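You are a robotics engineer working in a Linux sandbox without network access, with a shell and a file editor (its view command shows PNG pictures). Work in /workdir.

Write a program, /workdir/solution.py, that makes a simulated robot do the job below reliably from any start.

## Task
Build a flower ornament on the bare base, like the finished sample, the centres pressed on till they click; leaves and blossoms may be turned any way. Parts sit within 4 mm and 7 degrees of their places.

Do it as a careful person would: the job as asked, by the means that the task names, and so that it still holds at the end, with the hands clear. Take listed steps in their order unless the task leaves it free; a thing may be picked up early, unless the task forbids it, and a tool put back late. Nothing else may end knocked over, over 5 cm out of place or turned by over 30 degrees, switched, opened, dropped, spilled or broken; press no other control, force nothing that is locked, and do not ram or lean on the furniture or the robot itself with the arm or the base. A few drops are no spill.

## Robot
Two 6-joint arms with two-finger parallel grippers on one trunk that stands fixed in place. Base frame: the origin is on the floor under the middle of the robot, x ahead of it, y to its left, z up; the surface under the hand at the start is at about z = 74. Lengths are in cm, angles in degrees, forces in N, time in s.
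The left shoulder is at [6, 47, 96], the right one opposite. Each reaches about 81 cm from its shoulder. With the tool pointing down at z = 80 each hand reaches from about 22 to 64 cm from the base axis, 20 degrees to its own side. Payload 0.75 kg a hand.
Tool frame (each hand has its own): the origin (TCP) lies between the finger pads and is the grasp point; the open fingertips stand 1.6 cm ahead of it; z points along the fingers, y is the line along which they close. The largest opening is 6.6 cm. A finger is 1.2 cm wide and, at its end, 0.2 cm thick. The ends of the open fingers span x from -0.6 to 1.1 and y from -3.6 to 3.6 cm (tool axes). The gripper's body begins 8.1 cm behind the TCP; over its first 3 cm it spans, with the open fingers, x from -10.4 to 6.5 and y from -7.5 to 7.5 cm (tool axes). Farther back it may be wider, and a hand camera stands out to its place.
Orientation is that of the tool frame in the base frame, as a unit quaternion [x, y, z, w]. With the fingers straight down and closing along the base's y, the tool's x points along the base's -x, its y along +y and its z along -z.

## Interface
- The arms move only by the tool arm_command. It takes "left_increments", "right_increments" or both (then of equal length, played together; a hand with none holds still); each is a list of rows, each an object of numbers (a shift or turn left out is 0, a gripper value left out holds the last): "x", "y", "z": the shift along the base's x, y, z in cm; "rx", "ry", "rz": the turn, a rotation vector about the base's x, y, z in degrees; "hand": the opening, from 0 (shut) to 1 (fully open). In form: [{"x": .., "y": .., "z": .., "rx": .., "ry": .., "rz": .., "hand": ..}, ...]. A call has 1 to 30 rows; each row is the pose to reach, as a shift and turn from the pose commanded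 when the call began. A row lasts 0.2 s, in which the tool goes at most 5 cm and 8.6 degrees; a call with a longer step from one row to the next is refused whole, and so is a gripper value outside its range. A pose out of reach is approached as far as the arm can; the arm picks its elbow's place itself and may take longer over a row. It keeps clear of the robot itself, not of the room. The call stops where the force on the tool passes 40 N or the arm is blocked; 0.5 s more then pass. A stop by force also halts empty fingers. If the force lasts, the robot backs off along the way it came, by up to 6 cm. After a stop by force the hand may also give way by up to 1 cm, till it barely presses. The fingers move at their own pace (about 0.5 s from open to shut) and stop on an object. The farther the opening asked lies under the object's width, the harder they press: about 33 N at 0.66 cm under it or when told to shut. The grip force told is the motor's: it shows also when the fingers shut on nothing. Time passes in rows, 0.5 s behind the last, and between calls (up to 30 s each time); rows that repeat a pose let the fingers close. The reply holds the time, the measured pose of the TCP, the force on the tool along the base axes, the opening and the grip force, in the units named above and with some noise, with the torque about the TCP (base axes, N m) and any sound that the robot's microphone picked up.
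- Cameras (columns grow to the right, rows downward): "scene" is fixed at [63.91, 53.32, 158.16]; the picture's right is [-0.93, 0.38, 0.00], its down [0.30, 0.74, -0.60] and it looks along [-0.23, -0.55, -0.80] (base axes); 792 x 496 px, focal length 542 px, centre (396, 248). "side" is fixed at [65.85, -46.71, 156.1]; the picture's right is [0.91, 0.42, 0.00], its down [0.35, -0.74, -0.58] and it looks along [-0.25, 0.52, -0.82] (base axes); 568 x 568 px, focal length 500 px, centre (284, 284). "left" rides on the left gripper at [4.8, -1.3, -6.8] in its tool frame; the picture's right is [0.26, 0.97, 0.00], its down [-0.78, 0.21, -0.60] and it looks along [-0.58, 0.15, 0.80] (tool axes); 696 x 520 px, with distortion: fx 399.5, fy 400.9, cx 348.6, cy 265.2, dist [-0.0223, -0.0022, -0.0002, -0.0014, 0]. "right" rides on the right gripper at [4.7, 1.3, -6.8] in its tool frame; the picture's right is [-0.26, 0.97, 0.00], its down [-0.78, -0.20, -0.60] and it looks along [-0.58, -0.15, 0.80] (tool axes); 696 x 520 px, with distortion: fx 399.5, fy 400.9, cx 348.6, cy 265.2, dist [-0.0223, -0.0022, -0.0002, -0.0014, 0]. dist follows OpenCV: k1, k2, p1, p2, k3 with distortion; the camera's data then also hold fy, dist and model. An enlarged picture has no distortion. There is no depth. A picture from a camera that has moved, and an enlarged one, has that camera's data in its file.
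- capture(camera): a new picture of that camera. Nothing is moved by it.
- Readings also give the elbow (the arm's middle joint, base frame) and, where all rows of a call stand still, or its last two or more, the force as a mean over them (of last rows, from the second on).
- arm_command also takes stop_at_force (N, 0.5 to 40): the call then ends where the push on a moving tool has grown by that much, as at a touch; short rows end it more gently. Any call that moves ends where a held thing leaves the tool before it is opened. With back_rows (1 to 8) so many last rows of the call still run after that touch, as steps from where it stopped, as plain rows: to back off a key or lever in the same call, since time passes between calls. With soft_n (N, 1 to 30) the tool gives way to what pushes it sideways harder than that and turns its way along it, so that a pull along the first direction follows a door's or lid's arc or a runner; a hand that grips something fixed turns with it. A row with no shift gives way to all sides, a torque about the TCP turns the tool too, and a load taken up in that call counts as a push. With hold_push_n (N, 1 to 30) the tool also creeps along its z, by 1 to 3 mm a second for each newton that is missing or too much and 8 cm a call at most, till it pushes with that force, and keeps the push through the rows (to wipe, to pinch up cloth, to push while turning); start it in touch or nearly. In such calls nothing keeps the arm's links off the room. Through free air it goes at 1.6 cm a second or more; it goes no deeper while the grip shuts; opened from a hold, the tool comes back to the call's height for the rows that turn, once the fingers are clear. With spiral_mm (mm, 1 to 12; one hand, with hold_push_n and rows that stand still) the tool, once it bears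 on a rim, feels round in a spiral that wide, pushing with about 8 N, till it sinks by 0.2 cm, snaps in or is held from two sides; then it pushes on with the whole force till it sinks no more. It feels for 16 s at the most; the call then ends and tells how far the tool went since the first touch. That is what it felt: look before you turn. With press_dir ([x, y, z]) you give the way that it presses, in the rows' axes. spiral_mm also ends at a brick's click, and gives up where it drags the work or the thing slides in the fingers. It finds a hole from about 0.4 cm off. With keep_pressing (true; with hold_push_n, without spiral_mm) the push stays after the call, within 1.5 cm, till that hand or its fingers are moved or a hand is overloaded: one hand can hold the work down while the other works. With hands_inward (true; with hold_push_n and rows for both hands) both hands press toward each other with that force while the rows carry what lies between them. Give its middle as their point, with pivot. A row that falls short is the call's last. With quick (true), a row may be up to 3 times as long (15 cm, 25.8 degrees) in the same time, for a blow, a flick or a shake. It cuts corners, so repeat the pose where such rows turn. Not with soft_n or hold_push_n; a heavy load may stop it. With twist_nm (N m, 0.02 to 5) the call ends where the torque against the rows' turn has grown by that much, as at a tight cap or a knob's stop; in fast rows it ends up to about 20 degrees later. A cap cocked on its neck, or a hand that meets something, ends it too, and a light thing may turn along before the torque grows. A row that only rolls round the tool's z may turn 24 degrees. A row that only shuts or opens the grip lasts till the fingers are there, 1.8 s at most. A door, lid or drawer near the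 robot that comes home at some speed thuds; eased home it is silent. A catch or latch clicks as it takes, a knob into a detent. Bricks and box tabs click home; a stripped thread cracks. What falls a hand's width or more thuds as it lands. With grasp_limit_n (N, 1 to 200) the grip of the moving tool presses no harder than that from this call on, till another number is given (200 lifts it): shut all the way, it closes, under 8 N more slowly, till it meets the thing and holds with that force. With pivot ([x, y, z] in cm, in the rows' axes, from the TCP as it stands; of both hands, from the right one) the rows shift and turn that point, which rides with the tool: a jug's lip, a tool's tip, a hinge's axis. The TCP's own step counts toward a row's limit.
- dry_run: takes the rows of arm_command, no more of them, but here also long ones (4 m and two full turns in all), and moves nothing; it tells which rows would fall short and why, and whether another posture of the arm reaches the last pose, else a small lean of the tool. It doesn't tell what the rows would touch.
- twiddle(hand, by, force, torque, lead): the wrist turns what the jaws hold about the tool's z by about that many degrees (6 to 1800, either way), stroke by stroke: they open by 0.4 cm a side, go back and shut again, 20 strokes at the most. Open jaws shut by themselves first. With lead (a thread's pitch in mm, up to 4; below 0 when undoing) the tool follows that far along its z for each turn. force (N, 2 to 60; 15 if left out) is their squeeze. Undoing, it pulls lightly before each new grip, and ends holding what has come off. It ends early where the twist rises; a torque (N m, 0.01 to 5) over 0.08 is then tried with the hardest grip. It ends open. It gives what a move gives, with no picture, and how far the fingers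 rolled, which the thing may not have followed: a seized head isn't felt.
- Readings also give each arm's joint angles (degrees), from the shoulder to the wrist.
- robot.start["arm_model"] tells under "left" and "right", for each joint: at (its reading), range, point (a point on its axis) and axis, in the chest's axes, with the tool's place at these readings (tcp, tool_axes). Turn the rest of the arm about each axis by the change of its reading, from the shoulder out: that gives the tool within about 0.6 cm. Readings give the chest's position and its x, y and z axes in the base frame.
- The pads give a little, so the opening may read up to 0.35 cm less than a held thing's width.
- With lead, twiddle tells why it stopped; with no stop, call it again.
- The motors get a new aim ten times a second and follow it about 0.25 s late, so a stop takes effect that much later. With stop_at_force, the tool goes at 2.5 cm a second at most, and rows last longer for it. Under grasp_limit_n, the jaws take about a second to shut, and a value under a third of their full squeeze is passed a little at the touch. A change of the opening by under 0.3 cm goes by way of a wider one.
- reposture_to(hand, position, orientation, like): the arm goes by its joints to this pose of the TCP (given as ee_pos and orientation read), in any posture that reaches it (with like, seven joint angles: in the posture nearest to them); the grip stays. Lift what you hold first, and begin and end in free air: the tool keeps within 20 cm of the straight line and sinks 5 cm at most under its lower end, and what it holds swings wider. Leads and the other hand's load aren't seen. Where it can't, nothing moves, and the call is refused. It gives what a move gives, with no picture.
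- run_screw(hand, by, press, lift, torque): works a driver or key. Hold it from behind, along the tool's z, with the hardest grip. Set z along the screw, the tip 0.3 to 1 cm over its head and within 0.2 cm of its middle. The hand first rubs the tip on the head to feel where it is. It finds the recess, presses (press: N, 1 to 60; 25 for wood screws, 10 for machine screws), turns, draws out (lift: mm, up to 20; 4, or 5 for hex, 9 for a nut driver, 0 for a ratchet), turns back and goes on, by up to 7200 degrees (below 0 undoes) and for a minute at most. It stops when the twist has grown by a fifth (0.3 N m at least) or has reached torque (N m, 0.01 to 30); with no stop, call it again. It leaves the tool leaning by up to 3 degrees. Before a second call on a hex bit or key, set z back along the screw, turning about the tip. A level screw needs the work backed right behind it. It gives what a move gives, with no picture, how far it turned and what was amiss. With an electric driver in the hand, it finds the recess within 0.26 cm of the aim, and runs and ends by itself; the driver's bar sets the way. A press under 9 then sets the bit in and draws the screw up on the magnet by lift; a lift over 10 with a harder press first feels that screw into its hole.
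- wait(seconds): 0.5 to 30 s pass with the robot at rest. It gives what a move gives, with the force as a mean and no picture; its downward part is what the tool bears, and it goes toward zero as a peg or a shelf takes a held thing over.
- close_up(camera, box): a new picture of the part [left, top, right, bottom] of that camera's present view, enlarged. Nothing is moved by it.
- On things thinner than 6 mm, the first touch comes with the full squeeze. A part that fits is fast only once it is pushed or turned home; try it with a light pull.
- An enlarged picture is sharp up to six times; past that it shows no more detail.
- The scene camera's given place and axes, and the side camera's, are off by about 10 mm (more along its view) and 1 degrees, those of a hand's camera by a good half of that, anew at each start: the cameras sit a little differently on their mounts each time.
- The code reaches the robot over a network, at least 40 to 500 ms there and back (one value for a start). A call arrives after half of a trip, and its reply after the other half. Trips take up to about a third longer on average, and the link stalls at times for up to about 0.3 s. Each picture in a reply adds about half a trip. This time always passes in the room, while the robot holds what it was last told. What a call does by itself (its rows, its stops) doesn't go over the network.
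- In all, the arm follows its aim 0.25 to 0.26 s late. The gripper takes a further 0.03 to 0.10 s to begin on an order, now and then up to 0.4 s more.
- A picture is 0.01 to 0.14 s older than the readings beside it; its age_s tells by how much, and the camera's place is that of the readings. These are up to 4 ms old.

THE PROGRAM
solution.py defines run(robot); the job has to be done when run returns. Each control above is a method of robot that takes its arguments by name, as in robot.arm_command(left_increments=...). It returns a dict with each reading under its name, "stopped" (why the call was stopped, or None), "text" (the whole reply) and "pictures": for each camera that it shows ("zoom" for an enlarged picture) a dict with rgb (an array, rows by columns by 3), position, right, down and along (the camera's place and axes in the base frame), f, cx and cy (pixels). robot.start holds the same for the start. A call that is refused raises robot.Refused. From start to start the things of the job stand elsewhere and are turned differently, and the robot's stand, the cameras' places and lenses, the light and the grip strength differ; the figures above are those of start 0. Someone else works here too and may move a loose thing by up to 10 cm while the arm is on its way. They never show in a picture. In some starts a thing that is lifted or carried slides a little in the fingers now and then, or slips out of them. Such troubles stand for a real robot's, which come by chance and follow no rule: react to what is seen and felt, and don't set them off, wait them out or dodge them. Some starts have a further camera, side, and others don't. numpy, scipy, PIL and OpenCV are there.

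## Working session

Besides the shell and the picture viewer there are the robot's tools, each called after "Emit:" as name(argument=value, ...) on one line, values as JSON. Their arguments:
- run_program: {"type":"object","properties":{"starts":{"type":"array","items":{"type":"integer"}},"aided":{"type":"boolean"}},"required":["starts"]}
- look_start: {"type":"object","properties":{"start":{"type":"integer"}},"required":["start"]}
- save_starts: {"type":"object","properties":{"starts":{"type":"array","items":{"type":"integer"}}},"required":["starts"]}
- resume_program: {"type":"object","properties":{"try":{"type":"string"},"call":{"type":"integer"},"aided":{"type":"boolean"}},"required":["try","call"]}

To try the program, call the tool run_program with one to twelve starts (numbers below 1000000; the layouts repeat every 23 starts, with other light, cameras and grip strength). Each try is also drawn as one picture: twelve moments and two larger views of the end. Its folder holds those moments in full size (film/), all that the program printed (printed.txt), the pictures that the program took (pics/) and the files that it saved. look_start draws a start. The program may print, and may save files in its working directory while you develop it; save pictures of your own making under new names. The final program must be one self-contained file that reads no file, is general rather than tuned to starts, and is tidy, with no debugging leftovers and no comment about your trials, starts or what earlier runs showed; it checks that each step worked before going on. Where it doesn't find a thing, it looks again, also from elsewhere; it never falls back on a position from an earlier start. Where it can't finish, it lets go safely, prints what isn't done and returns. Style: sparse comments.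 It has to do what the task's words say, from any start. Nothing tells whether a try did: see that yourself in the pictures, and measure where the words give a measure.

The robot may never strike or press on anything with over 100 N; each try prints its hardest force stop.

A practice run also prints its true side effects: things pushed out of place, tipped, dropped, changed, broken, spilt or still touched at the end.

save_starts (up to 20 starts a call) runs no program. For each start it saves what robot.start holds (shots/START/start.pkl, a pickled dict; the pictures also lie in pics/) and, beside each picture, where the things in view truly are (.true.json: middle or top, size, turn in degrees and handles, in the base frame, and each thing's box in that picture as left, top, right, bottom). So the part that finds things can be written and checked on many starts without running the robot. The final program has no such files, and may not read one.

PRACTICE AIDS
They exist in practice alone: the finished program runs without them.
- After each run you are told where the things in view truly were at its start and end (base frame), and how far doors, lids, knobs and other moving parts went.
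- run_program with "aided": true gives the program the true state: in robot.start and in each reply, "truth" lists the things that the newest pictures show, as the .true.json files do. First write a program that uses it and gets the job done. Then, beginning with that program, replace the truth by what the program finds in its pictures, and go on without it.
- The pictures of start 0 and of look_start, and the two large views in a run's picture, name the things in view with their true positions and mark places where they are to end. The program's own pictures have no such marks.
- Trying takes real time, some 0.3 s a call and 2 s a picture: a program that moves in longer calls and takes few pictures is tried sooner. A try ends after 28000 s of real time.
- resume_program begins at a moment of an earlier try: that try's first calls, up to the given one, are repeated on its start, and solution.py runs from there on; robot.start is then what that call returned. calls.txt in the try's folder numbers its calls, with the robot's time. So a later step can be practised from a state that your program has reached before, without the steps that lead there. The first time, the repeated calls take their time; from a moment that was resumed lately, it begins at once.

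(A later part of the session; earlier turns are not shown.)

```bash
cd /workdir && cat src/40_calibration.py src/45_space.py src/50_finding.py
```

```text
# ---------------------------------------------------------------- calibration

def whitener(covariance):
    return np.linalg.inv(np.linalg.cholesky(covariance))


class Calibration:
    """Finds the joint offsets and camera mounts of both arms from their pictures of the base and the fingers."""

    def __init__(self, arms, base):
        self.arms, self.base, self.guess = list(arms), base.copy(), base.copy()
        self.views, self.fingers = [], {}

    def add_view(self, arm, picture, camera):
        """camera: a body that was fitted to the base at its present estimate."""
        read = camera_pose(picture) @ inverse(arm.nominal_mount) @ inverse(arm.kin.forward(arm.q))
        self.views.append((arm, read, arm.q, arm.kin.load(arm.q), inverse(self.base) @ camera.T,
                           whitener(camera.spread + doubt(0.03, 0.1))))

    def add_fingers(self, arm, camera):
        self.fingers[arm] = (camera.local, whitener(camera.spread + doubt(0.02, 0.2)))

    def solve(self):
        def unpack(x):
            fixes = {arm: x[3 + 16 * i:19 + 16 * i] * Arm.UNSURE for i, arm in enumerate(self.arms)}
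            return self.guess @ pose([3 * x[0], 3 * x[1], 0], yawed(3 * x[2])), fixes

        def errors(x):
            base, fixes = unpack(x)
            mounts = {arm: arm.nominal_mount @ moved_by(fixes[arm][10:]) for arm in self.arms}
            rows = [white @ difference(base @ seen, read @ arm.kin.forward(q + arm.offsets(load, fixes[arm])) @ mounts[arm])
                    for arm, read, q, load, seen, white in self.views]
            return np.array(rows + [white @ difference(seen, mounts[arm]) for arm, (seen, white) in self.fingers.items()])

        shift = difference(self.guess, self.base)
        x = np.r_[shift[:2] / 3, np.degrees(shift[5]) / 3, np.concatenate([arm.fix / Arm.UNSURE for arm in self.arms])]
        for step in range(4):
            e = errors(x)
            J = np.stack([(errors(x + 1e-4 * d) - e) / 1e-4 for d in np.eye(len(x))], -1).reshape(-1, len(x))
            w = np.repeat(1 / (1 + (e ** 2).sum(1) / 16 * (step > 0)), 6)
            x = x - np.linalg.solve(J.T @ (J * w[:, None]) + np.eye(len(x)), J.T @ (w * e.ravel()) + x)
        self.base, fixes = unpack(x)
        for arm in self.arms:
            arm.fix = fixes[arm]
        return np.linalg.norm(errors(x), axis=1)


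def white_balance(picture):
    """Gains that turn the table to a middle grey."""
    view = View(picture, Body(camera_pose(picture)), np.ones(3))
    spots = np.array([(x, y, TABLE) for x in np.arange(22, 68, 0.7) for y in np.arange(-30, 30, 0.7)])
    uv, depth = view.project(spots)
    uv = uv[view.inside(uv, 2) & (depth > 1)].astype(int)
    colours = cv2.blur(view.rgb, (3, 3))[uv[:, 1], uv[:, 0]] + 0.004 if len(uv) > 200 else view.rgb[::8, ::8].reshape(-1, 3) + 0.004
    colours = colours[colours.mean(1) > 0.6 * np.percentile(colours.mean(1), 50)]
    tint = np.log(colours / colours.mean(1, keepdims=True))
    for keep in (70, 60):
        off = np.linalg.norm(tint - np.median(tint, 0), axis=1)
        near = off <= np.percentile(off, keep)
        colours, tint = colours[near], tint[near]
    return 0.5 / np.median(colours.mean(1)) / np.exp(np.median(tint, 0))


def fit_fingers(arm, pictures, opening):
    """The camera's place in the tool frame, from the fingers in the mean of several pictures."""
    mean = np.mean([p["rgb"] / np.median(p["rgb"]) for p in pictures], 0) * 128
    picture, best = dict(pictures[0], rgb=mean), None
    fingers, camera = Body(np.eye(4), shape=gripper(opening), colour="dark"), Body(arm.mount)
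    view = View(picture, camera, np.ones(3))
    for depth in np.arange(-2.4, 2.5, 0.6):
        view.camera = Body(arm.nominal_mount @ pose([0, 0, depth]), doubt((0.5, 0.5, 1.0), 0.7))
        scan(view, fingers, 1.8)
        view.camera.prior = arm.nominal_mount
        fit([(view, fingers)], (0.4, 0.3, 0.2, 0.1, 0.05, 0.03))
        score, length = agreement(view, fingers)
        if length > 6 and (best is None or score > best[0]):
            best = (score, view.camera)
    return best or (0.0, None)


# ---------------------------------------------------------------- keeping clear

class Part(Body):
    """A piece of the kit. Its parent is nothing while it is loose, a hand while it is held, else what it sits on."""

    def __init__(self, kind, colour, T, length=None):
        super().__init__(T, doubt((0.6, 0.6, 0.1), (0.3, 0.3, 10)), None, STEMS[length] if length else SHAPES[kind], colour)
        self.kind, self.length, self.flat = kind, length, length is None
        self.score, self.seat, self.handy = 0.0, None, False

    def __str__(self):
        return f"the {self.length} cm stem" if self.length else f"the {self.colour} {self.kind}"


def balls_of(bodies):
    return np.vstack([[0, 0, 0, 0.0]] + [np.column_stack([apply(b.T, b.shape.balls[:, :3]), b.shape.balls[:, 3]]) for b in bodies])


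def arm_balls(arm, joints, room):
    tool, points, _ = arm.kin.frames(joints)
    hand = ([(0, y, -9.2, 3.2) for y in (-5.5, -2, 2, 5.5)] + [(x, 0, -10.3, 3.0) for x in (-5, -8.5)] + [(4.7, 0, -7.3, 2.4)]
            + [(0, 0, z, 4.0) for z in (-13.5, -17, -20.5)]
            + [(0.3, s * (arm.opening / 2 + 0.55 * r), z, r) for s in (1, -1) for z, r in ((1, 0.7), (-0.4, 1.2), (-2.4, 1.9), (-5.2, 2.8))])
    hand = np.array(hand)
    links = np.vstack([np.linspace(points[1], points[2], 6), np.linspace(points[2], points[3], 7)])
    return np.vstack([np.column_stack([apply(tool, hand[:, :3]), hand[:, 3] + room]),
                      np.column_stack([links, np.full(len(links), 4.5 + room)])])


def segment_distance(points, a, b):
    t = np.clip((points - a) @ (b - a) / ((b - a) @ (b - a)), 0, 1)
    return np.linalg.norm(points - a - t[:, None] * (b - a), axis=1)


class Room:
    """What one arm has to keep clear of, with its fingers so far open and this load (balls in the tool frame)."""

    def __init__(self, arm, bodies, more_balls, opening, load=None):
        self.arm, self.balls, self.load = arm, np.vstack([balls_of(bodies), more_balls]), load
        low, high, self.pad = hand_boxes(opening, arm.kin.side)
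        self.middle, self.half = (low + high)[:, None] / 2, (high - low)[:, None] / 2
        self.corners = corners(low, high).reshape(-1, 3)
        blocks = [body for body in bodies if body.shape.block]
        self.sizes = np.array([body.shape.block for body in blocks])[:, None] / 2
        self.blocks = np.array([inverse(body.T @ pose(body.shape.block[2] / 2 * UP)) for body in blocks])

    def over(self, points):
        """How far each point is from the table and the blocks."""
        local = points @ self.blocks[:, :3, :3].transpose(0, 2, 1) + self.blocks[:, None, :3, 3]
        return np.minimum((np.abs(local) - self.sizes).max(2).min(0), points[:, 2] - TABLE)

    def clearance(self, joints, tips=0.0):
        """The least distance to anything; tips: how much nearer the fingers may come to the table and the blocks."""
        tool, points, _ = self.arm.kin.frames(joints)
        local = apply(inverse(tool), self.balls[:, :3])
        near = ((local - [0, 0, -8]) ** 2).sum(1) < 400
        local, radius = local[near], self.balls[near, 3]
        out = np.maximum(np.abs(local - self.middle) - self.half, 0)
        gaps = (np.sqrt((out * out).sum(2)) - radius).min(1, initial=9)
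        floor = self.over(apply(tool, self.corners)).reshape(-1, 8).min(1)
        floor[:8] += tips
        least = [5.0, (np.minimum(gaps, floor) - self.pad).min(),
                 (segment_distance(self.balls[:, :3], points[2], points[3]) - self.balls[:, 3]).min() - 5]
        if self.load is not None:
            least.append((np.linalg.norm(local - self.load[:, None, :3], axis=2) - radius - self.load[:, 3:]).min(initial=9))
            least.append((self.over(apply(tool, self.load[:, :3])) - self.load[:, 3]).min())
        return float(min(least))

    def free(self, a, b, start, goal):
        """Whether the way between two postures is clear; less room is asked near the ends of the whole route."""
        n = int(np.abs(b - a) @ [55, 50, 45, 15, 20, 10] / 1.8) + 2
        for i in sorted(range(1, n + 1), key=lambda i: -(i & -i)):
            joints = a + (b - a) * i / n
            place = self.arm.kin.forward(joints)[:3, 3]
            wanted = min([2.2] + [room - 0.3 + 0.12 * np.linalg.norm(place - end) for end, room in (start, goal)])
            if self.clearance(joints) < wanted:
                return False
        return True

    def route(self, a, b):
        """Postures to pass between a and b, or None."""
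        kin = self.arm.kin
        ends = [(kin.forward(q)[:3, 3], self.clearance(q)) for q in (a, b)]

        def raised(q, up, back):
            T = kin.forward(q)
            wrist = T[:3, 3] - kin.hand * T[:3, 2] - kin.shoulder
            for more in (0, 3, 6, 10):
                higher = kin.solve(shifted(T, up * UP - (back + more) * toward(heading(wrist))), q)
                if higher is not None and ease(kin, higher, 0) > -3:
                    return higher if np.abs(higher - q)[3] < 0.6 else np.r_[higher[:3], q[3:]]

        ways = [(0, 0), (4, 0), (8, 0), (13, 0), (6, 6), (19, 3), (13, 12), (25, 8), (3, 10)]
        first, last = ([q if way == (0, 0) else raised(q, *way) for way in ways] for q in (a, b))
        first = [q for q in first if q is a or (q is not None and self.free(a, q, *ends))]
        last = [q for q in last if q is b or (q is not None and self.free(q, b, *ends))]
        pairs = sorted(itertools.product(first, last), key=lambda p: np.abs(p[0] - a)[:3].sum() + np.abs(p[1] - b)[:3].sum())
        for p, q in pairs:
            if self.free(p, q, *ends):
                return [via for via in (p, q) if via is not a and via is not b]
        home = rest_posture(self.arm)
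        p = next((q for q in first if self.free(q, home, *ends)), None)
        q = next((q for q in last if self.free(home, q, *ends)), None)
        return None if p is None or q is None else [via for via in (p, home, q) if via is not a and via is not b]


def ease(kin, joints, least_bend=11.0):
    """0 for a comfortable posture, less for one near the end of reach or with a stretched or twisted wrist."""
    if joints is None or np.any(joints < kin.limits[:, 0] + 0.06) or np.any(joints > kin.limits[:, 1] - [0.06, 0.005, 0.06, 0.06, 0.06, 0.06]):
        return -99.0
    elbow, roll, bend = np.degrees([joints[2] - kin.kink, abs(joints[3]), abs(joints[4])])
    if elbow < 16 or bend < least_bend or roll > 115:
        return -99.0
    return -(2.5 * ramp(elbow, 50, 16) ** 2 + 0.6 * ramp(roll, 25, 100) + ramp(bend, 2 * least_bend + 1, least_bend)
             + 0.8 * ramp(elbow, 125, 160))


def radial(arm, point):
    return heading(np.asarray(point) - arm.kin.shoulder)


def rest_posture(arm):
    place = arm.kin.shoulder + [17, 9 * arm.kin.side, 11]
    return arm.kin.solve(pose(place, tool_axes(radial(arm, place), 5)))


# ---------------------------------------------------------------- finding things in a view

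def table_grid(step, far=78.0):
    x, y = np.meshgrid(np.arange(15, far, step), np.arange(-45, 45, step), indexing="ij")
    return np.stack([x, y, np.full(x.shape, TABLE)], -1)


def laid_out(view, image, points):
    """What a picture shows at a grid of points, and which of them it has in view."""
    uv, depth = view.project(points)
    seen = view.inside(uv, 2) & (depth > 3)
    return pick_pixels(image, uv) * seen, seen


def peaks(score, least, apart, most):
    score, found = score.copy(), []
    while len(found) < most and score.max() > least:
        i, j = np.unravel_index(np.argmax(score), score.shape)
        found.append((i, j))
        cv2.circle(score, (int(j), int(i)), int(apart), -1.0, -1)
    return found


def frame_mean(values, seen, inner, outer):
    """The mean of what is seen between two squares round each cell, with these half widths in cells."""
    def total(layer, half):
        return cv2.boxFilter(np.float32(layer), -1, (2 * half + 1,) * 2, normalize=False, borderType=cv2.BORDER_CONSTANT) if half else 0
    area = (2 * outer + 1) ** 2 - (inner > 0) * (2 * inner + 1) ** 2
    return (total(values * seen, outer) - total(values * seen, inner)) / np.maximum(total(seen, outer) - total(seen, inner), 0.5 * area)


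def slab_guesses(view):
    """Rough poses of the clay slabs in a view."""
    grid = table_grid(0.5, 98) + 2 * UP
    clay = laid_out(view, view.likeness("clay"), grid)[0]
    around, yaws, scores = np.moveaxis(np.mgrid[-36:37, -36:37], 0, -1) * 0.5, np.arange(0, 180, 5), []
    for yaw in yaws:
        out = (np.abs(around @ yawed(yaw)[:2, :2]) - [14, 5.3]).max(-1)
        top, rim = out < 0, (out > 1) & (out < 3)
        scores.append(cv2.filter2D(clay, -1, np.float32(top / top.sum() - 0.7 * rim / rim.sum()), borderType=cv2.BORDER_CONSTANT))
    best, score, found = np.argmax(scores, 0), np.max(scores, 0), []
    while score.max() > 0.25 and len(found) < 3:
        k = np.unravel_index(np.argmax(score), score.shape)
        found.append(pose(grid[k] - 2 * UP, yawed(yaws[best[k]])))
        score[np.all(np.abs(apply(inverse(found[-1]), grid)[..., :2]) < [24, 10], -1)] = 0
    return found


def colour_at(view, image, points):
    values, seen = laid_out(view, image, np.asarray(points)[None])
    return float(values.sum() / max(seen.sum(), 1))


def hole_darkness(view, T):
    spots = np.vstack([ring(0.25, BASE_TOP, *hole, n=6) for hole, _, _ in FLOWERS])
    return -colour_at(view, np.log(view.hsv[..., 2] + 0.02), apply(T, spots))


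def bloom(view, T):
    """How much of the finished flowers shows on a slab at this pose."""
    return np.mean([colour_at(view, view.likeness(colour), apply(T, ring(1.9, FOOT + length - 1, *hole)))
                    for hole, length, colour in FLOWERS if colour != "white"])


def spots_of(view, kind, colour):
    """Places on the table where the colour stands out in a patch of the part's size."""
    inner, outer = {"blossom": (7, 13), "leaf": (4, 11), "heart": (5, 11), "centre": (2, 7)}[kind]
    grid = table_grid(0.25) + 0.7 * UP
    like, seen = laid_out(view, view.likeness(colour), grid)
    rays = grid - view.camera.T[:3, 3]
    far = np.linalg.norm(rays, axis=2)
    seen &= (rays[..., 2] < -0.3 * far) & (view.f > 4 * far)

    def contrast(layer):
        return frame_mean(layer, seen, 0, inner) - frame_mean(layer, seen, outer, outer + 3)

    if colour == "white":
        light = np.log(laid_out(view, view.rgb.min(2), grid)[0] + 0.02) + 0.7
        lit_around = np.max([np.roll(frame_mean(light, seen, 0, 3), np.int32(17 * toward(a)[:2]), (0, 1)) for a in range(0, 360, 45)], 0)
        score = (frame_mean(like, seen, 0, inner) > 0.4) * (1.5 * contrast(light) + frame_mean(light, seen, 0, inner) - lit_around)
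    else:
        score = contrast(like)
    return [grid[k] - 0.7 * UP for k in peaks(score * seen, 0.33, outer, 3 if kind == "blossom" else 8)]


def stem_spots(views):
    """Places where most views show something green and upright."""
    grid, votes, count = table_grid(0.25), 0, 0.4
    for view in views:
        levels = [laid_out(view, view.likeness("green"), grid + z * UP) for z in np.linspace(BASE_TOP + 0.5, 8.3, 5)]
        seen = np.all([s for _, s in levels], 0)
        votes, count = votes + seen * np.mean([like for like, _ in levels], 0) ** 2, count + seen
        view.cache.clear()
    return [grid[k] for k in peaks(cv2.GaussianBlur(np.float32(votes / count), (0, 0), 1.5), 0.3, 13, 12)]


def all_turns(part, step=12):
    return np.arange(-PERIOD[part.kind] / 2, PERIOD[part.kind] / 2, step) if PERIOD[part.kind] else (0,)


def mean_agreement(views, body):
    """The agreement over several views, and the longest stretch of outline that one of them shows."""
    shares, lengths = np.transpose([agreement(view, body) for view in views])
    return float(shares @ lengths / (lengths.sum() + 1e-6)), float(lengths.max())


def likelihood(view, part):
    """How sure it is that a view shows this part just here, from 0 to 1."""
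    share, length = agreement(view, part)
    if part.kind == "centre":
        top = apply(part.T, np.vstack([ring(0.2, 1.3, n=4), ring(0.7, 1.1, n=8)]))
        share *= ramp(colour_at(view, np.maximum(view.likeness("yellow"), view.hsv[..., 2] > 0.9), top), 0.5, 0.9)
    return share * min(1, length / (4 * part.shape.radius))


def recognise(view, kind, colour, spot):
    """The part that fits best near a spot on the table, with its score."""
    part, px = Part(kind, colour, pose(spot)), view.f / view.project(spot)[1]
    if scan(view, part, 1.3, all_turns(part)) > 0.3:
        fit([(view, part)], (0.3, 0.2, 0.12, 0.08))
        part.score = likelihood(view, part) * min(1, 0.5 + px / 22)
    log("  spot", kind, colour, part.T[:2, 3], heading(part.T[:3, 0]), px, part.score)  #D
    return part
```

```bash
cd /workdir && cat src/55_bench.py
```

```text
# ---------------------------------------------------------------- what is on the table

SURE = 0.8
KIT = {**{("blossom", colour): 1 for _, _, colour in FLOWERS}, **{("heart", colour): 1 for _, colour in HEARTS},
       ("leaf", "green"): len(FLOWERS), ("centre", "yellow"): len(FLOWERS)}


class Bench:
    """The cameras, the arms, and all that is known of the things on the table."""

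    def __init__(self, robot):
        self.robot, self.lenses = robot, robot.start["pictures"]
        self.arms = [Arm(robot, hand) for hand in HANDS]
        self.gain = {name: white_balance(picture) for name, picture in self.lenses.items()}
        self.fixed = {name: Body(camera_pose(p), doubt(1.2, 1.2)) for name, p in self.lenses.items() if name not in HANDS}
        self.base, self.stand = None, Body(pose([0, 0, 77.3]), shape=STAND)
        self.pegs, self.sample, self.sockets, self.parts, self.tried, self.foreign = [], [], [], [], [], []
        self.lookouts, self.last_seen = {arm: lookouts(arm) for arm in self.arms}, None

    def other(self, arm):
        return self.arms[arm is self.arms[0]]

    def loose(self):
        return [part for part in self.parts if part.parent is None]

    def things(self):
        return [self.stand] + ([self.base] if self.base else []) + self.pegs + self.sample + self.sockets + self.parts

    def look(self, eye, points=None):
        """A view from an arm or from a fixed camera, enlarged on these points."""
        riding = isinstance(eye, Arm)
        name = eye.hand if riding else eye
        lens = self.lenses[name]
        size = np.array(lens["rgb"].shape[1::-1])
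        low, width = np.zeros(2), size
        if points is not None:
            local = apply(inverse(eye.T @ eye.mount if riding else self.fixed[eye].T), points)
            uv = [lens["cx"], lens["cy"]] + lens["f"] * local[:, :2] / np.maximum(local[:, 2:], 1)
            uv = np.clip(uv, 0, size)
            width = np.clip((np.ptp(uv, axis=0) / size).max(), 1 / 6, 1) * size
            low = np.clip((uv.min(0) + uv.max(0) - width) / 2, 0, size - width)
        picture = self.robot.close_up(camera=name, box=[int(v) for v in (*low, *(low + width))])["pictures"]["zoom"]
        if riding:
            eye.read = camera_pose(picture) @ inverse(eye.nominal_mount)
        blockers = self.blockers()
        return View(picture, Body(eye.mount, None, eye.frame) if riding else self.fixed[eye], self.gain[name], blockers)

    def blockers(self):
        arms = [body for arm in self.arms for body in arm.bodies()]
        return arms + [Twin(body) if any(body is arm.held for arm in self.arms) else body for body in self.things()]

    # moving

    def room(self, arm, opening=None, without=(), alone=False, other_also_at=(), finished=False):
        other, bodies = self.other(arm), self.things() + (ornament(self.base.T)[1:] if finished else [])
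        bodies = [body for body in bodies if body is not arm.held and body not in without]
        balls = np.zeros((0, 4)) if alone else np.vstack([arm_balls(other, q, 1.0) for q in (other.joints, *other_also_at)])
        load = None if arm.held is None or arm.held in without else arm.held.shape.balls.copy()
        if load is not None:
            load[:, :3] = apply(arm.held.local, load[:, :3])
        return Room(arm, bodies, balls, arm.opening if opening is None else opening, load)

    def travel(self, arm, joints, opening=None, rest=2):
        """Takes an arm to a posture, clear of all things; the other arm makes way if it has to."""
        self.make_way(arm, [joints])
        for attempt in range(2):
            way = self.room(arm, max(arm.opening, opening or 0)).route(arm.joints, joints)
            if way is not None:
                return arm.follow([q for via in way for q in (via, via)] + [joints], opening, rest)
            if attempt == 0:
                self.park(self.other(arm))
        raise Failed("no free way")

    def make_way(self, arm, postures):
        """Parks the other arm if it stands near one of these postures."""
        other = self.other(arm)
        mine, others = np.vstack([arm_balls(arm, q, 0) for q in postures]), arm_balls(other, other.joints, 0)
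        if (np.linalg.norm(mine[:, None, :3] - others[:, :3], axis=2) - mine[:, 3:] - others[:, 3]).min() < 2.5:
            self.park(other)

    def park(self, arm):
        home = rest_posture(arm)
        if np.abs(arm.joints - home).max() > 0.15:
            way = self.room(arm).route(arm.joints, home)
            if way is None:
                raise Failed("no free way")
            arm.follow([q for via in way for q in (via, via)] + [home])

    # finding the base, and learning the arms' errors from it

    def find_base(self, views):
        """Tells the bare base from the sample by its flowers, and its front from its back by its holes."""
        about, slabs = pose(R=yawed(180)), []
        for eye, wide in views:
            for guess in slab_guesses(wide):
                view = self.look(eye, apply(guess, BASE.cloud * [1.3, 1.8, 1]))
                view.camera, view.blockers = Body(view.camera.T), []
                slab = Body(guess, doubt((2, 2, 1), (1.2, 1.2, 6)), None, BASE, "clay")
                scan(view, slab, 3, range(-9, 10, 3))
                fit([(view, slab)], (1, 0.6, 0.4, 0.25, 0.15))
                flowers, T = max(((bloom(wide, T), T) for T in (slab.T, slab.T @ about)), key=lambda pair: pair[0])
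                if flowers < 0.3:
                    slab.local = slab.prior = max(slab.T, slab.T @ about, key=lambda T: hole_darkness(view, T))
                    fit([(view, slab)], (0.25, 0.15, 0.1))
                    T = slab.T
                share, length = agreement(view, slab)
                slabs.append((share * min(length, 80), flowers, pose([*T[:2, 3], TABLE], yawed(heading(T[:3, 0]))), view))
                log("slab", eye if isinstance(eye, str) else eye.hand, T[:3, 3], heading(T[:3, 0]), share, length, flowers)  #D
        slabs.sort(key=lambda slab: -slab[0])
        sample = next((T for score, flowers, T, _ in slabs if flowers >= 0.3 and score > 12), None)
        if sample is not None:
            self.sample = ornament(sample)
        bare = [T for score, flowers, T, _ in slabs if flowers < 0.3 and score > 32
                and (sample is None or flat(T[:3, 3] - sample[:3, 3]) > 9)]
        return bare[0] if bare else None

    def set_base(self, T):
        if self.base is None:
            self.base = Body(T, None, None, BASE, "clay")
            self.pegs = [Body(pose([*peg, BASE_TOP]), None, self.base, PEG, "wood") for peg, _ in HEARTS]
        self.base.local, self.base.prior = T.copy(), T.copy()

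    def register(self, view, covariance, radius):
        """Fits the view's camera to the base; tells whether the base was well seen."""
        camera, view.camera = view.camera, Body(view.camera.T, covariance)
        base = Body(self.base.T, None, None, BASE, "clay")
        blockers, view.blockers = view.blockers, [b for b in view.blockers if b is not self.base]
        if camera.parent:
            view.blockers = [Body(inverse(camera.local), None, view.camera, b.shape) for b in blockers if b.parent is camera.parent]
        scan(view, base, radius)
        fit([(view, base)], (1.2, 0.8, 0.5, 0.3, 0.15, 0.08, 0.05))
        share, length = agreement(view, base)
        log("  register", share, length)  #D
        view.blockers = blockers
        if share < 0.6 or length < 25:
            view.camera = camera
        return view.camera is not camera

    def calibrate(self):
        """Shows the base to each hand camera from many postures; gives those views."""
        calibration, views = Calibration(self.arms, self.base.T), []
        for arm in self.arms:
            pictures, good = [], 0
            for joints in base_lookouts(self.lookouts[arm], self.base.T, arm.joints):
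                self.travel(arm, joints)
                view = self.look(arm)
                pictures.append(view.picture)
                views.append((view, arm, arm.read, arm.q))
                if self.register(view, doubt(2, 4), 6 if good < 3 else 2.5):
                    calibration.add_view(arm, view.picture, view.camera)
                    good += 1
                view.cache.clear()
                if len(pictures) % 4 == 0:
                    share, camera = fit_fingers(arm, pictures, arm.opening)
                    log("  fingers", share)  #D
                    if share > 0.5:
                        calibration.add_fingers(arm, camera)
                if good:
                    left = calibration.solve()
                    log("  left", left)  #D
                    self.set_base(calibration.base)
                if good >= 7 and len(pictures) % 4 == 0 and arm in calibration.fingers:
                    break
            log("fix", np.degrees(arm.fix[:10]), arm.fix[10:13], np.degrees(arm.fix[13:]))  #D
            self.park(arm)
            if good < 4:
                raise Failed(f"the {arm.hand} camera did not make out the base")
        for view, arm, read, q in views:
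            frame = Body(arm.true(read, q))
            view.camera, view.blockers = Body(arm.mount, None, frame), [Body(np.eye(4), None, frame, gripper(arm.opening))]
        return [view for view, *_ in views]

    # finding the loose parts

    def taken(self, place):
        """Whether a place lies under the base or the sample."""
        return any(np.all(np.abs(apply(inverse(slab.T), place)[:2]) < [14.5, 5.8]) for slab in [self.base] + self.sample[:1])

    def lying_at(self, place):
        return [p for p in self.loose() if p.flat and flat(p.T[:3, 3] - place) < 1.6 + 0.5 * p.shape.radius]

    def lacking(self, least=SURE):
        """The flat parts of the kit that are not all known as surely as this."""
        return [sort for sort, count in KIT.items()
                if count > sum((p.kind, p.colour) == sort and (p.score > least or p.parent is not None) for p in self.parts)]

    def plain(self, view):
        """The view with its camera held fast, and only the arms and the tall things in its way."""
        view = copy.copy(view)
        view.camera = Body(view.camera.T)
        view.blockers = [b for b in view.blockers if b.shape.balls.size == 0] + [b for b in self.things() if b.parent or not b.flat]
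        return view

    def detect(self, view):
        """Adds the lacking flat parts that a view shows."""
        view = self.plain(view)
        for kind, colour in self.lacking():
            spots = np.reshape(spots_of(view, kind, colour), (-1, 3))
            for spot, behind in zip(spots, hidden(view, None, spots + 0.7 * UP)):
                px = view.f / view.project(spot)[1]
                tried = sum(c == colour and flat(at - spot) < 1.5 and px < 1.4 * then for c, at, then in self.tried)
                known = any(p.score > SURE for p in self.lying_at(spot)) or any(c == colour and flat(at - spot) < 1.2 for c, at in self.foreign)
                if behind or known or tried >= 3 or self.taken(spot):
                    continue
                self.tried.append((colour, spot, px))
                part = recognise(view, kind, colour, spot)
                near = self.lying_at(part.T[:3, 3])
                if part.score > max([0.5] + [p.score for p in near]):
                    self.parts = [p for p in self.parts if p not in near] + [part]
        view.cache.clear()

    def confirm(self):
        """Takes a closer look at the doubtful parts, and drops those that are more than the kit has."""
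        for part in [p for p in self.loose() if p.flat and p.score <= SURE and (p.kind, p.colour) in self.lacking()]:
            place, scores = part.T[:3, 3], []
            for eye in self.fixed:
                if part.score <= SURE and not hidden(View(self.lenses[eye], self.fixed[eye], 1, self.blockers()), part, place[None] + UP)[0]:
                    view = self.plain(self.look(eye, place + corners(-4 * np.ones(3), 4 * np.ones(3))))
                    closer = recognise(view, part.kind, part.colour, place)
                    show("confirm", view, [closer])  #D
                    scores.append(closer.score)
                    part.score = max(scores)
        for sort, count in KIT.items():
            ranked = sorted((p for p in self.parts if (p.kind, p.colour) == sort), key=lambda p: -p.score - (p.parent is not None))
            self.parts = [p for p in self.parts if p not in ranked[count:] and (p.score > 0.4 or p.parent)]

    def detect_stems(self, views):
        """Replaces the stems that are taken to stand in the rack by those that the views show."""
        lengths = [n for n in STEMS if not any(p.length == n and p.parent for p in self.parts)]
        self.parts = [p for p in self.parts if p.parent or not p.length]
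        found = []
        for spot in stem_spots(views):
            if self.taken(spot):
                continue
            ends = spot + np.outer([BASE_TOP, 16], UP)
            best = sorted((v for v in views if v.inside(v.project(ends)[0], 5).all() and v.project(ends)[1].min() > 5),
                          key=lambda v: -np.linalg.norm(np.subtract(*v.project(ends)[0])))[:4]
            best = [copy.copy(view) for view in best]
            for view in best:
                view.camera = Body(view.camera.T, doubt(0.1, 0.1))
                view.blockers = [Body(pose(spot), shape=SOCKET), self.base] + [b for b in view.blockers if b.shape.balls.size == 0]
            for length in lengths if best else ():
                stem = Part("stem", "green", pose(spot + FOOT * UP), length)
                fit([(view, stem) for view in best], (0.5, 0.3, 0.2, 0.1))
                stem.score = mean_agreement(best, stem)[0]
                log("  stem", spot, length, stem.T[:2, 3], stem.score, len(best))  #D
                found.append(stem)
            for view in best:
                view.cache.clear()
        for stem in sorted(found, key=lambda s: -s.score):
            if stem.score > 0.45 and not any(p.length and (p.length == stem.length or flat(p.T[:3, 3] - stem.T[:3, 3]) < 2.5) for p in self.parts):
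                self.parts.append(stem)
        stems = [p.T[:3, 3] * [1, 1, 0] + TABLE * UP for p in self.loose() if p.length]
        if len(stems) > 1:
            along = heading(stems[0] - max(stems, key=lambda p: flat(p - stems[0])))
            self.sockets = [Body(pose(p, yawed(along)), shape=SOCKET) for p in stems]

    def tiles(self, near):
        """Enlarged views that together cover the table, as far as the fixed cameras see it."""
        for x, y in sorted(itertools.product((32, 61), (-28, 0, 28)), key=lambda tile: flat(tile - near[:2])):
            for name in self.fixed:
                yield self.look(name, np.array([(x + i * 18, y + j * 17.5, TABLE) for i in (-1, 1) for j in (-1, 1)]))

    def sweep(self, near):
        """Views of the hand cameras that cover the table twice over, beginning around a place."""
        spots = table_grid(2.5, 72).reshape(-1, 3) + UP
        spots = spots[np.abs(spots[:, 1]) < 38]
        worth = 0.15 + np.exp(-(np.linalg.norm(spots - near, axis=1) / 14) ** 2)
        options = [(arm, joints, *in_sight(camera, spots)) for arm in self.arms for joints, camera in self.lookouts[arm]]
        for _ in range(16):
            gains = [worth @ (seen * ramp(far, 55, 32)) for _, _, seen, far in options]
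            arm, joints, seen, far = options.pop(int(np.argmax(gains)))
            if self.room(arm, alone=True).clearance(joints) > 3:
                self.travel(arm, joints)
                view = self.look(arm)
                worth[seen & (far < 45) & ~hidden(view, None, spots)] *= 0.2
                yield view

    def search(self, near, found):
        """Looks over the table, with the fixed cameras and then from the hands, till what is wanted is found."""
        self.tried = []
        for arm in self.arms:
            self.park(arm)
        for view in itertools.chain(self.tiles(near), self.sweep(near)):
            self.detect(view)
            if found():
                break
        for arm in self.arms:
            self.park(arm)
        self.confirm()

    def search_stems(self):
        views = [self.look(name) for name in self.fixed]
        views += itertools.islice(self.sweep(self.sockets[0].T[:3, 3] if self.sockets else self.base.T[:3, 3]), 5)
        self.detect_stems(views)

    def survey(self):
        for arm in self.arms:
            self.park(arm)
        wide = [(name, self.look(name)) for name in self.fixed]
        T = self.find_base(wide)
        for arm in self.arms * 2:
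            if T is None:
                self.travel(arm, base_lookouts(self.lookouts[arm], pose([50, 0, TABLE]), arm.joints)[1 + len(wide)])
                wide.append((arm, self.look(arm)))
                T = self.find_base(wide[-1:])
                self.park(arm)
        if T is None:
            raise Failed("the bare base was not found")
        self.set_base(T)
        views = self.calibrate()
        for name in self.fixed:
            view = self.look(name, apply(self.base.T, BASE.cloud * [1.4, 2, 1]))
            if self.register(view, doubt(1.2, 1.2), 5):
                self.fixed[name].local = view.camera.T
        self.detect_stems(views + [view for eye, view in wide if eye in self.fixed])
        for view in views:
            self.detect(view)
        self.confirm()
        if self.lacking():
            self.search(self.base.T[:3, 3], lambda: not self.lacking(0.7))


def ornament(T):
    """The bodies of a finished ornament at this pose."""
    bodies = [Body(T, shape=BASE)] + [Body(T @ pose([*peg, BASE_TOP]), shape=SHAPES["heart"]) for peg, _ in HEARTS]
    for hole, length, _ in FLOWERS:
        bodies.append(Body(T @ pose([*hole, FOOT]), shape=STEMS[length]))
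        bodies += [Body(T @ pose([*hole, FOOT + length - down]), shape=SHAPES[kind])
                   for kind, down in (("blossom", COLLAR), ("blossom", SHOULDER), ("centre", SHOULDER - BLOSSOM_HEIGHT))]
    return bodies


def lookouts(arm):
    """Postures high over the table, each with its camera's pose."""
    found = []
    for far, side, height, tilt, turned in itertools.product(range(26, 70, 8), range(-10, 101, 12), (97, 104), (-20, 0, 20, 40), (-35, 0, 35)):
        azimuth = arm.kin.side * side
        place = arm.kin.shoulder * [1, 1, 0] + far * toward(azimuth) + height * UP
        if place[0] < 18 or place[0] > 60 or abs(place[1]) > 45:
            continue
        T = pose(place, tool_axes(azimuth + turned, tilt))
        joints = arm.kin.solve(T)
        if ease(arm.kin, joints) > -1.2:
            found.append((joints, T @ arm.mount))
    return found


def in_sight(camera, points):
    """Which points a hand camera shows, clear of its own hand, and how far off they are."""
    local = apply(inverse(camera), points)
    x, y = (local[..., k] / np.maximum(local[..., 2], 0.1) for k in (0, 1))
    return (np.abs(x) < 0.82) & (y > -0.6) & (y < 0.1), np.linalg.norm(local, axis=-1)


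def base_lookouts(postures, base, now):
    """Postures that show the base and differ as much as they can, in batches of four that are quick to visit."""
    points, pool = apply(base, BASE.cloud), []
    for joints, camera in postures:
        seen, far = in_sight(camera, points)
        if seen.mean() > 0.7 and far.mean() < 46:
            pool.append(joints)
    chosen = [min(pool, key=lambda q: np.abs(q - np.mean(pool, 0)).sum())]
    while len(chosen) < 12:
        chosen.append(max(pool, key=lambda q: min(np.linalg.norm((q - c) * [2, 2, 2, 1, 1, 0.5]) for c in chosen)))
    tour = chosen[:1]
    for batch in (chosen[1:8], chosen[8:]):
        while batch:
            tour.append(batch.pop(int(np.argmin([np.abs(q - tour[-1]).max() for q in batch]))))
    return tour
```

```bash
cd /workdir && cat src/60_planning.py src/80_job.py
```

```text
# ---------------------------------------------------------------- choosing how to hold and to place

PAD = np.array([0.55, 0, 1.35])
FINGER_ENDS = np.array([(0.92, 0, 1.66), (-0.08, 0, 1.66)])
NEVER = -50.0
Way = collections.namedtuple("Way", "merit arm hold tilt to")


def ranked(ways):
    return sorted((way for way in ways if way.merit > NEVER), key=lambda way: -way.merit)


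class Seat:
    """A place for a part: its pose on the base, on a stem's seat or on the table, how far it slides on, and how far in a close fit."""

    def __init__(self, kind, colour, on, local, travel, length=None):
        self.kind, self.colour, self.on, self.local, self.travel, self.length = kind, colour, on, local, travel, length
        self.part, self.after, self.turns = None, None, kind != "heart" and on is not None
        self.rim = travel - SHOULDER * (kind == "leaf" and on is not None)

    @property
    def host(self):
        return self.on.part if isinstance(self.on, Seat) else self.on

    @property
    def T(self):
        return self.local if self.on is None else (self.host or self.on).T @ self.local

    def takes(self, part):
        return part.seat is None and (part.kind, part.colour, part.length) == (self.kind, self.colour, self.length)

    def __str__(self):
        if isinstance(self.on, Seat):
            return f"the {self.kind} on {self.on}"
        return f"the {self.length} cm stem" if self.length else f"the {self.colour} {self.kind}"


def seats_on(base):
    seats = [Seat("heart", colour, base, pose([*peg, BASE_TOP]), PEG_TOP - BASE_TOP) for peg, colour in HEARTS]
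    for hole, length, colour in FLOWERS:
        stem = Seat("stem", "green", base, pose([*hole, FOOT]), BASE_TOP - FOOT, length)
        seats += [stem, Seat("leaf", "green", stem, pose([0, 0, length - COLLAR]), COLLAR),
                  Seat("blossom", colour, stem, pose([0, 0, length - SHOULDER]), SHOULDER),
                  Seat("centre", "yellow", stem, pose([0, 0, length - SHOULDER + BLOSSOM_HEIGHT]), SHOULDER - BLOSSOM_HEIGHT)]
        for before, seat in zip(seats[-4:], seats[-3:]):
            seat.after = before
    return seats


def holds(part):
    """Ways to take hold: the direction of approach in the part's frame, where along it the pads touch, and a merit."""
    if part.kind == "blossom":
        return [(36 * k, 0.57 * (-1) ** k, 0.0) for k in range(10)]
    if part.kind == "leaf":
        return [(end + off, 0.0, -min(2.5, (off / 35) ** 2)) for end in (0, 180) for off in (0, 14, -14, 27, -27, 38, -38, 50, -50, 63, -63, 77, -77, 90)]
    if part.kind == "heart":
        ways = ((90, 0.64, 10), (-90, -0.64, 10), (42, -0.39, 14), (138, -0.39, 14), (-138, 0.39, 14), (-42, 0.39, 14))
        return ([(along + k * play, at, -0.8 * abs(k)) for along, at, play in ways for k in (0, 1, -1)]
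                + [(end + off, 0.0, -3.0) for end in (0, 180) for off in (-16, 16, 68, -68)])
    return [(along, 0.0, 0.0) for along in range(0, 360, 12)]


def tilts(part):
    """How the fingers may lean, each with its merit."""
    if part.length:
        return [(tilt, -((tilt - 40) / 45) ** 2) for tilt in (15, 27, 38, 47, 55, 63, 72, 82)]
    return [(tilt, -((tilt - 24) / 24) ** 2) for tilt in (0, 10, 19, 26, 32, 37, 42, 48)]


def grasp(part, hold, tilt):
    """The tool's pose in the part's frame, and the width between the fingers."""
    along, at, _ = hold
    R = tool_axes(along, tilt)
    if part.length:
        return pose((part.length - 3.7) * UP - R @ PAD, R), 1.17
    across = np.vstack(part.shape.pieces) @ R[:, 1]
    place = at * toward(along) + (across.max() + across.min()) / 2 * R[:, 1] - R @ PAD
    place[2] = (0.3 if part.kind == "centre" else 0.16) - (FINGER_ENDS @ R[2]).min()
    return pose(place, R), float(np.ptp(across))


def opening_for(width):
    return min(6.6, width + 1.4)


def merit(room, T, near=None):
    """How good a pose is to work in: 0 at best, under NEVER where it will not do."""
    joints = room.arm.kin.solve(T, near)
    comfort = ease(room.arm.kin, joints)
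    if comfort < NEVER:
        return comfort
    gap = room.clearance(joints, 1.2)
    return -99.0 if gap < 0.1 else comfort - 2.5 * ramp(gap, 1.3, 0.1) ** 2


def lookout_over(room, T):
    """A posture back from a grasp, from which the hand camera shows the part."""
    along = toward(heading(T[:3, 1]) - 90)
    slope = np.degrees(np.arctan2(-T[2, 2], T[:3, 2] @ along)) - 36
    for more, far in ((22, 7.5), (36, 7.5), (10, 7.5), (48, 7.5), (30, 5.0), (55, 5.0)):
        rise = np.radians(slope + more)
        joints = room.arm.kin.solve(shifted(T, far * (np.sin(rise) * UP - np.cos(rise) * along)), room.arm.kin.solve(T))
        if ease(room.arm.kin, joints, 0) > NEVER and room.clearance(joints) > 0.8:
            return joints


class Planner:
    """Weighs the ways in which one part can be taken to its seat."""

    def __init__(self, bench, part, seat):
        self.bench, self.part, self.seat = bench, part, seat
        self.rooms, self.grasps = {}, {}

    def grasp(self, hold, tilt):
        if (hold, tilt) not in self.grasps:
            self.grasps[hold, tilt] = grasp(self.part, hold, tilt)
        return self.grasps[hold, tilt]

    def room(self, arm, width, seat=None, finished=False):
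        key = (arm, round(width, 1), seat if seat and seat.on else None, finished)
        if key not in self.rooms:
            without = [self.part] + own_bodies(self.bench, seat)
            self.rooms[key] = self.bench.room(arm, opening_for(width), without, alone=True, finished=finished)
        return self.rooms[key]

    def taking(self, arm, hold, tilt, T, finished):
        """The merit of a hold on the part at a pose, as things stand or with the ornament finished."""
        inside, width = self.grasp(hold, tilt)
        room = self.room(arm, width, None, finished)
        value = merit(room, T @ inside)
        if value > NEVER:
            value = min(value, merit(room, shifted(T @ inside, 3 * UP)))
        return value if value > NEVER and lookout_over(room, T @ inside) is not None else -99.0

    def putting(self, arm, hold, tilt, seat):
        inside, width = self.grasp(hold, tilt)
        return placement(self.room(arm, width, seat), inside, seat)[0]

    def takings(self, finished=False):
        """For each arm and tilt, the best few holds on the part where it is; the best of all first."""
        ways = []
        for arm, (tilt, liking) in itertools.product(self.bench.arms, tilts(self.part)):
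            found = [(self.taking(arm, hold, tilt, self.part.T, finished) + hold[2] + liking, hold) for hold in holds(self.part)]
            ways += [Way(value, arm, hold, tilt, None) for value, hold in sorted(found, reverse=True)[:6 if self.part.kind == "heart" else 1]]
        return ranked(ways)

    def direct(self, takings):
        return ranked(Way(way.merit + self.putting(way.arm, way.hold, way.tilt, self.seat), *way[1:4], self.seat) for way in takings)

    def ways(self):
        """Ways to the seat, or to a stop on the way there; the best first."""
        takings = self.takings()
        ways = self.direct(takings)
        return ways if ways and ways[0].merit > -3.2 else ranked(ways + self.relays(takings))

    def relays(self, takings):
        last = ranked(Way(self.putting(arm, hold, tilt, self.seat) + hold[2] + liking, arm, hold, tilt, self.seat) for arm in self.bench.arms
                      for tilt, liking in tilts(self.part) for hold in holds(self.part)[:1 if self.seat.turns else None])[:4]
        ways = []
        for stop in self.stops() if last and takings else ():
            there = ranked(Way(way.merit + self.putting(way.arm, way.hold, way.tilt, stop), *way[1:4], stop) for way in takings[:10])
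            if there:
                on = max(way.merit + self.taking(way.arm, hold, way.tilt, stop.T, stop.on is None) + hold[2] * self.seat.turns
                         for way in last for hold in (holds(self.part) if self.seat.turns else [way.hold]))
                ways.append(there[0]._replace(merit=0.6 * (there[0].merit + on) - 2.2 if on > NEVER else on))
        return ranked(ways)

    def stops(self):
        """Places to put the part down on the way: empty holes for a stem, free spots on the table for the others."""
        bench, part = self.bench, self.part
        if part.length:
            stems = [p.T[:3, 3] for p in bench.parts if p.length]
            stops = [Seat("stem", "green", bench.base, pose([*hole, FOOT]), BASE_TOP - FOOT, part.length) for hole, n, _ in FLOWERS if n != part.length]
            return [stop for stop in stops if min(flat(stop.T[:3, 3] - at) for at in stems) > 2]
        balls = balls_of([body for body in bench.things() if body is not part])
        grid = table_grid(1.0).reshape(-1, 3)
        grid = grid[(grid[:, 0] > 22) & (grid[:, 0] < 58) & (np.abs(grid[:, 1]) < 25)]
        gap = np.array([(np.linalg.norm(balls[:, :2] - spot[:2], axis=1) - balls[:, 3]).min() for spot in grid]) - part.shape.radius
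        worth = np.where(gap > 1, np.minimum(gap, 3.5) - 0.1 * np.linalg.norm((grid[:, :2] - [30, 0]) * [0.7, 1], axis=1), -99)
        spots = []
        while len(spots) < 6 and worth.max() > NEVER:
            spots.append(grid[np.argmax(worth)])
            worth[np.linalg.norm(grid - spots[-1], axis=1) < 7] = -99
        turns = {"heart": range(0, 360, 20), "leaf": range(0, 180, 15), "blossom": (0, 12, 24), "centre": (0,)}[part.kind]
        stops = [Seat(part.kind, part.colour, None, pose(spot, yawed(yaw)), 0.0) for spot in spots for yaw in turns]
        for stop in stops:
            stop.turns = part.kind == "centre"
        return stops


def own_bodies(bench, seat):
    """What the fingers straddle or just clear, by design, when they work at a seat."""
    if seat is None or seat.on is None:
        return []
    if seat.kind == "heart":
        return [min(bench.pegs, key=lambda peg: flat(peg.T[:3, 3] - seat.T[:3, 3]))]
    return [p for p in bench.parts if p is seat.host or (p.parent is seat.host and seat.host is not bench.base and seat.host)]


def placement(room, inside, seat):
    """The merit of the best turn for a part on its seat, and that turn; inside is the tool's pose in the part's frame."""
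    T, best = seat.T, (-99.0, 0.0)
    natural = radial(room.arm, T[:3, 3]) + 90 - heading((T @ inside)[:3, 1])
    for yaw in natural + np.arange(-72, 73, 9) if seat.turns else (0.0,):
        tool = T @ pose(R=yawed(yaw)) @ inside
        value = merit(room, tool)
        if value > best[0]:
            near = room.arm.kin.solve(tool)
            value = min([value] + [merit(room, shifted(tool, up * UP), near) for up in (seat.travel / 2 + 0.5, seat.travel + 2)])
            best = max(best, (value, yaw))
    return best


# ---------------------------------------------------------------- the job

class Job:
    def __init__(self, bench):
        self.bench, self.seats = bench, seats_on(bench.base)

    def move(self, part, way):
        log("MOVE", part, part.T[:3, 3], way.merit, way.arm.hand, way.hold, way.tilt, "to", way.to if way.to in self.seats else way.to.T[:3, 3])  #D
        take(self.bench, way.arm, part, way.hold, way.tilt)
        put(self.bench, way.arm, way.to)
        part.handy = True
        if way.to in self.seats:
            part.seat, way.to.part = way.to, part

    def clear_the_way(self):
        """Brings nearer the parts that the flowers would shut off."""
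        for part in self.bench.loose():
            seat = next((seat for seat in self.seats if seat.part is None and seat.takes(part)), None)
            if part.flat and not part.handy and seat:
                planner = Planner(self.bench, part, seat)
                part.handy = any(way.merit > -2.5 for way in planner.takings(finished=True))
                for way in [] if part.handy else planner.relays(planner.takings())[:1]:
                    self.move(part, way)

    def candidates(self, seat):
        """The parts that could go on a seat; they are sought if none is known."""
        def known():
            return [part for part in self.bench.parts if seat.takes(part)]

        if seat.length and not known():
            self.bench.search_stems()
        elif not known() or self.bench.last_seen is not None:
            near, self.bench.last_seen = self.bench.last_seen, None
            self.bench.search(self.bench.base.T[:3, 3] if near is None else near, lambda: not self.bench.lacking(0.7))
        return known()

    def fill(self, seat):
        """One go toward filling a seat; tells whether there was anything to try."""
        parts = self.candidates(seat)
        if seat.length:
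            self.clear_the_way()
        options = [(way, part) for part in parts for way in Planner(self.bench, part, seat).ways()[:1]]
        if options:
            way, part = max(options, key=lambda option: option[0].merit)
            self.move(part, way)
        else: log("NO WAY", seat, [p.T[:3, 3] for p in parts])  #D
        return bool(options)

    def order(self):
        """Hearts first, then any stem that needs an empty hole to change hands in, then the flowers from short to tall."""
        def rank(seat):
            planners = [Planner(self.bench, part, seat) for part in self.bench.parts if seat.length and seat.takes(part)]
            return 0 if seat.kind == "heart" else 1 if any(not planner.direct(planner.takings()) for planner in planners) else 2

        return sorted(self.seats, key=rank)

    def build(self):
        for seat in self.order() * 3:
            for _ in range(5):
                if seat.part or (seat.after and not seat.after.part):
                    break
                try:
                    if not self.fill(seat):
                        break
                except (Failed, self.bench.robot.Refused) as error:
                    log("FAILED", error)  #D
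                    print(f"Trying again: {error}.")
                    free_hands(self.bench)


def free_hands(bench):
    """Puts down what is still held after a failure."""
    for arm in bench.arms:
        part = arm.held
        if part is None:
            continue
        arm.grip(0)
        if arm.opening < 0.4:
            forget(bench, part, "has slipped out")
            continue
        room = bench.room(arm, opening_for(arm.opening), [part], alone=True)
        stops = [(placement(room, inverse(part.local), stop)[0], stop) for stop in Planner(bench, part, None).stops()]
        stop = max(stops, key=lambda pair: pair[0])[1]
        bench.travel(arm, arm.kin.solve(shifted(stop.T @ pose(R=yawed(placement(room, inverse(part.local), stop)[1])) @ inverse(part.local), 2 * UP)))
        arm.descend(shifted(arm.T, -2.2 * UP), 2.2, rise=False)
        release(bench, arm, stop)
        forget(bench, part, "was put down")


def run(robot):
    bench, job = Bench(robot), None
    try:
        bench.survey()
        for p in bench.parts: log("part", p, p.T[:2, 3], heading(p.T[:3, 0]), p.score)  #D
        job = Job(bench)
        job.build()
        for arm in bench.arms:
            bench.park(arm)
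    except (Failed, robot.Refused) as error:
        print(f"Gave up: {error}.")
    left = [str(seat) for seat in job.seats if seat.part is None] if job else ["the whole ornament"]
    print("Not done: " + ", ".join(left) + "." if left else "The ornament is finished.")
```

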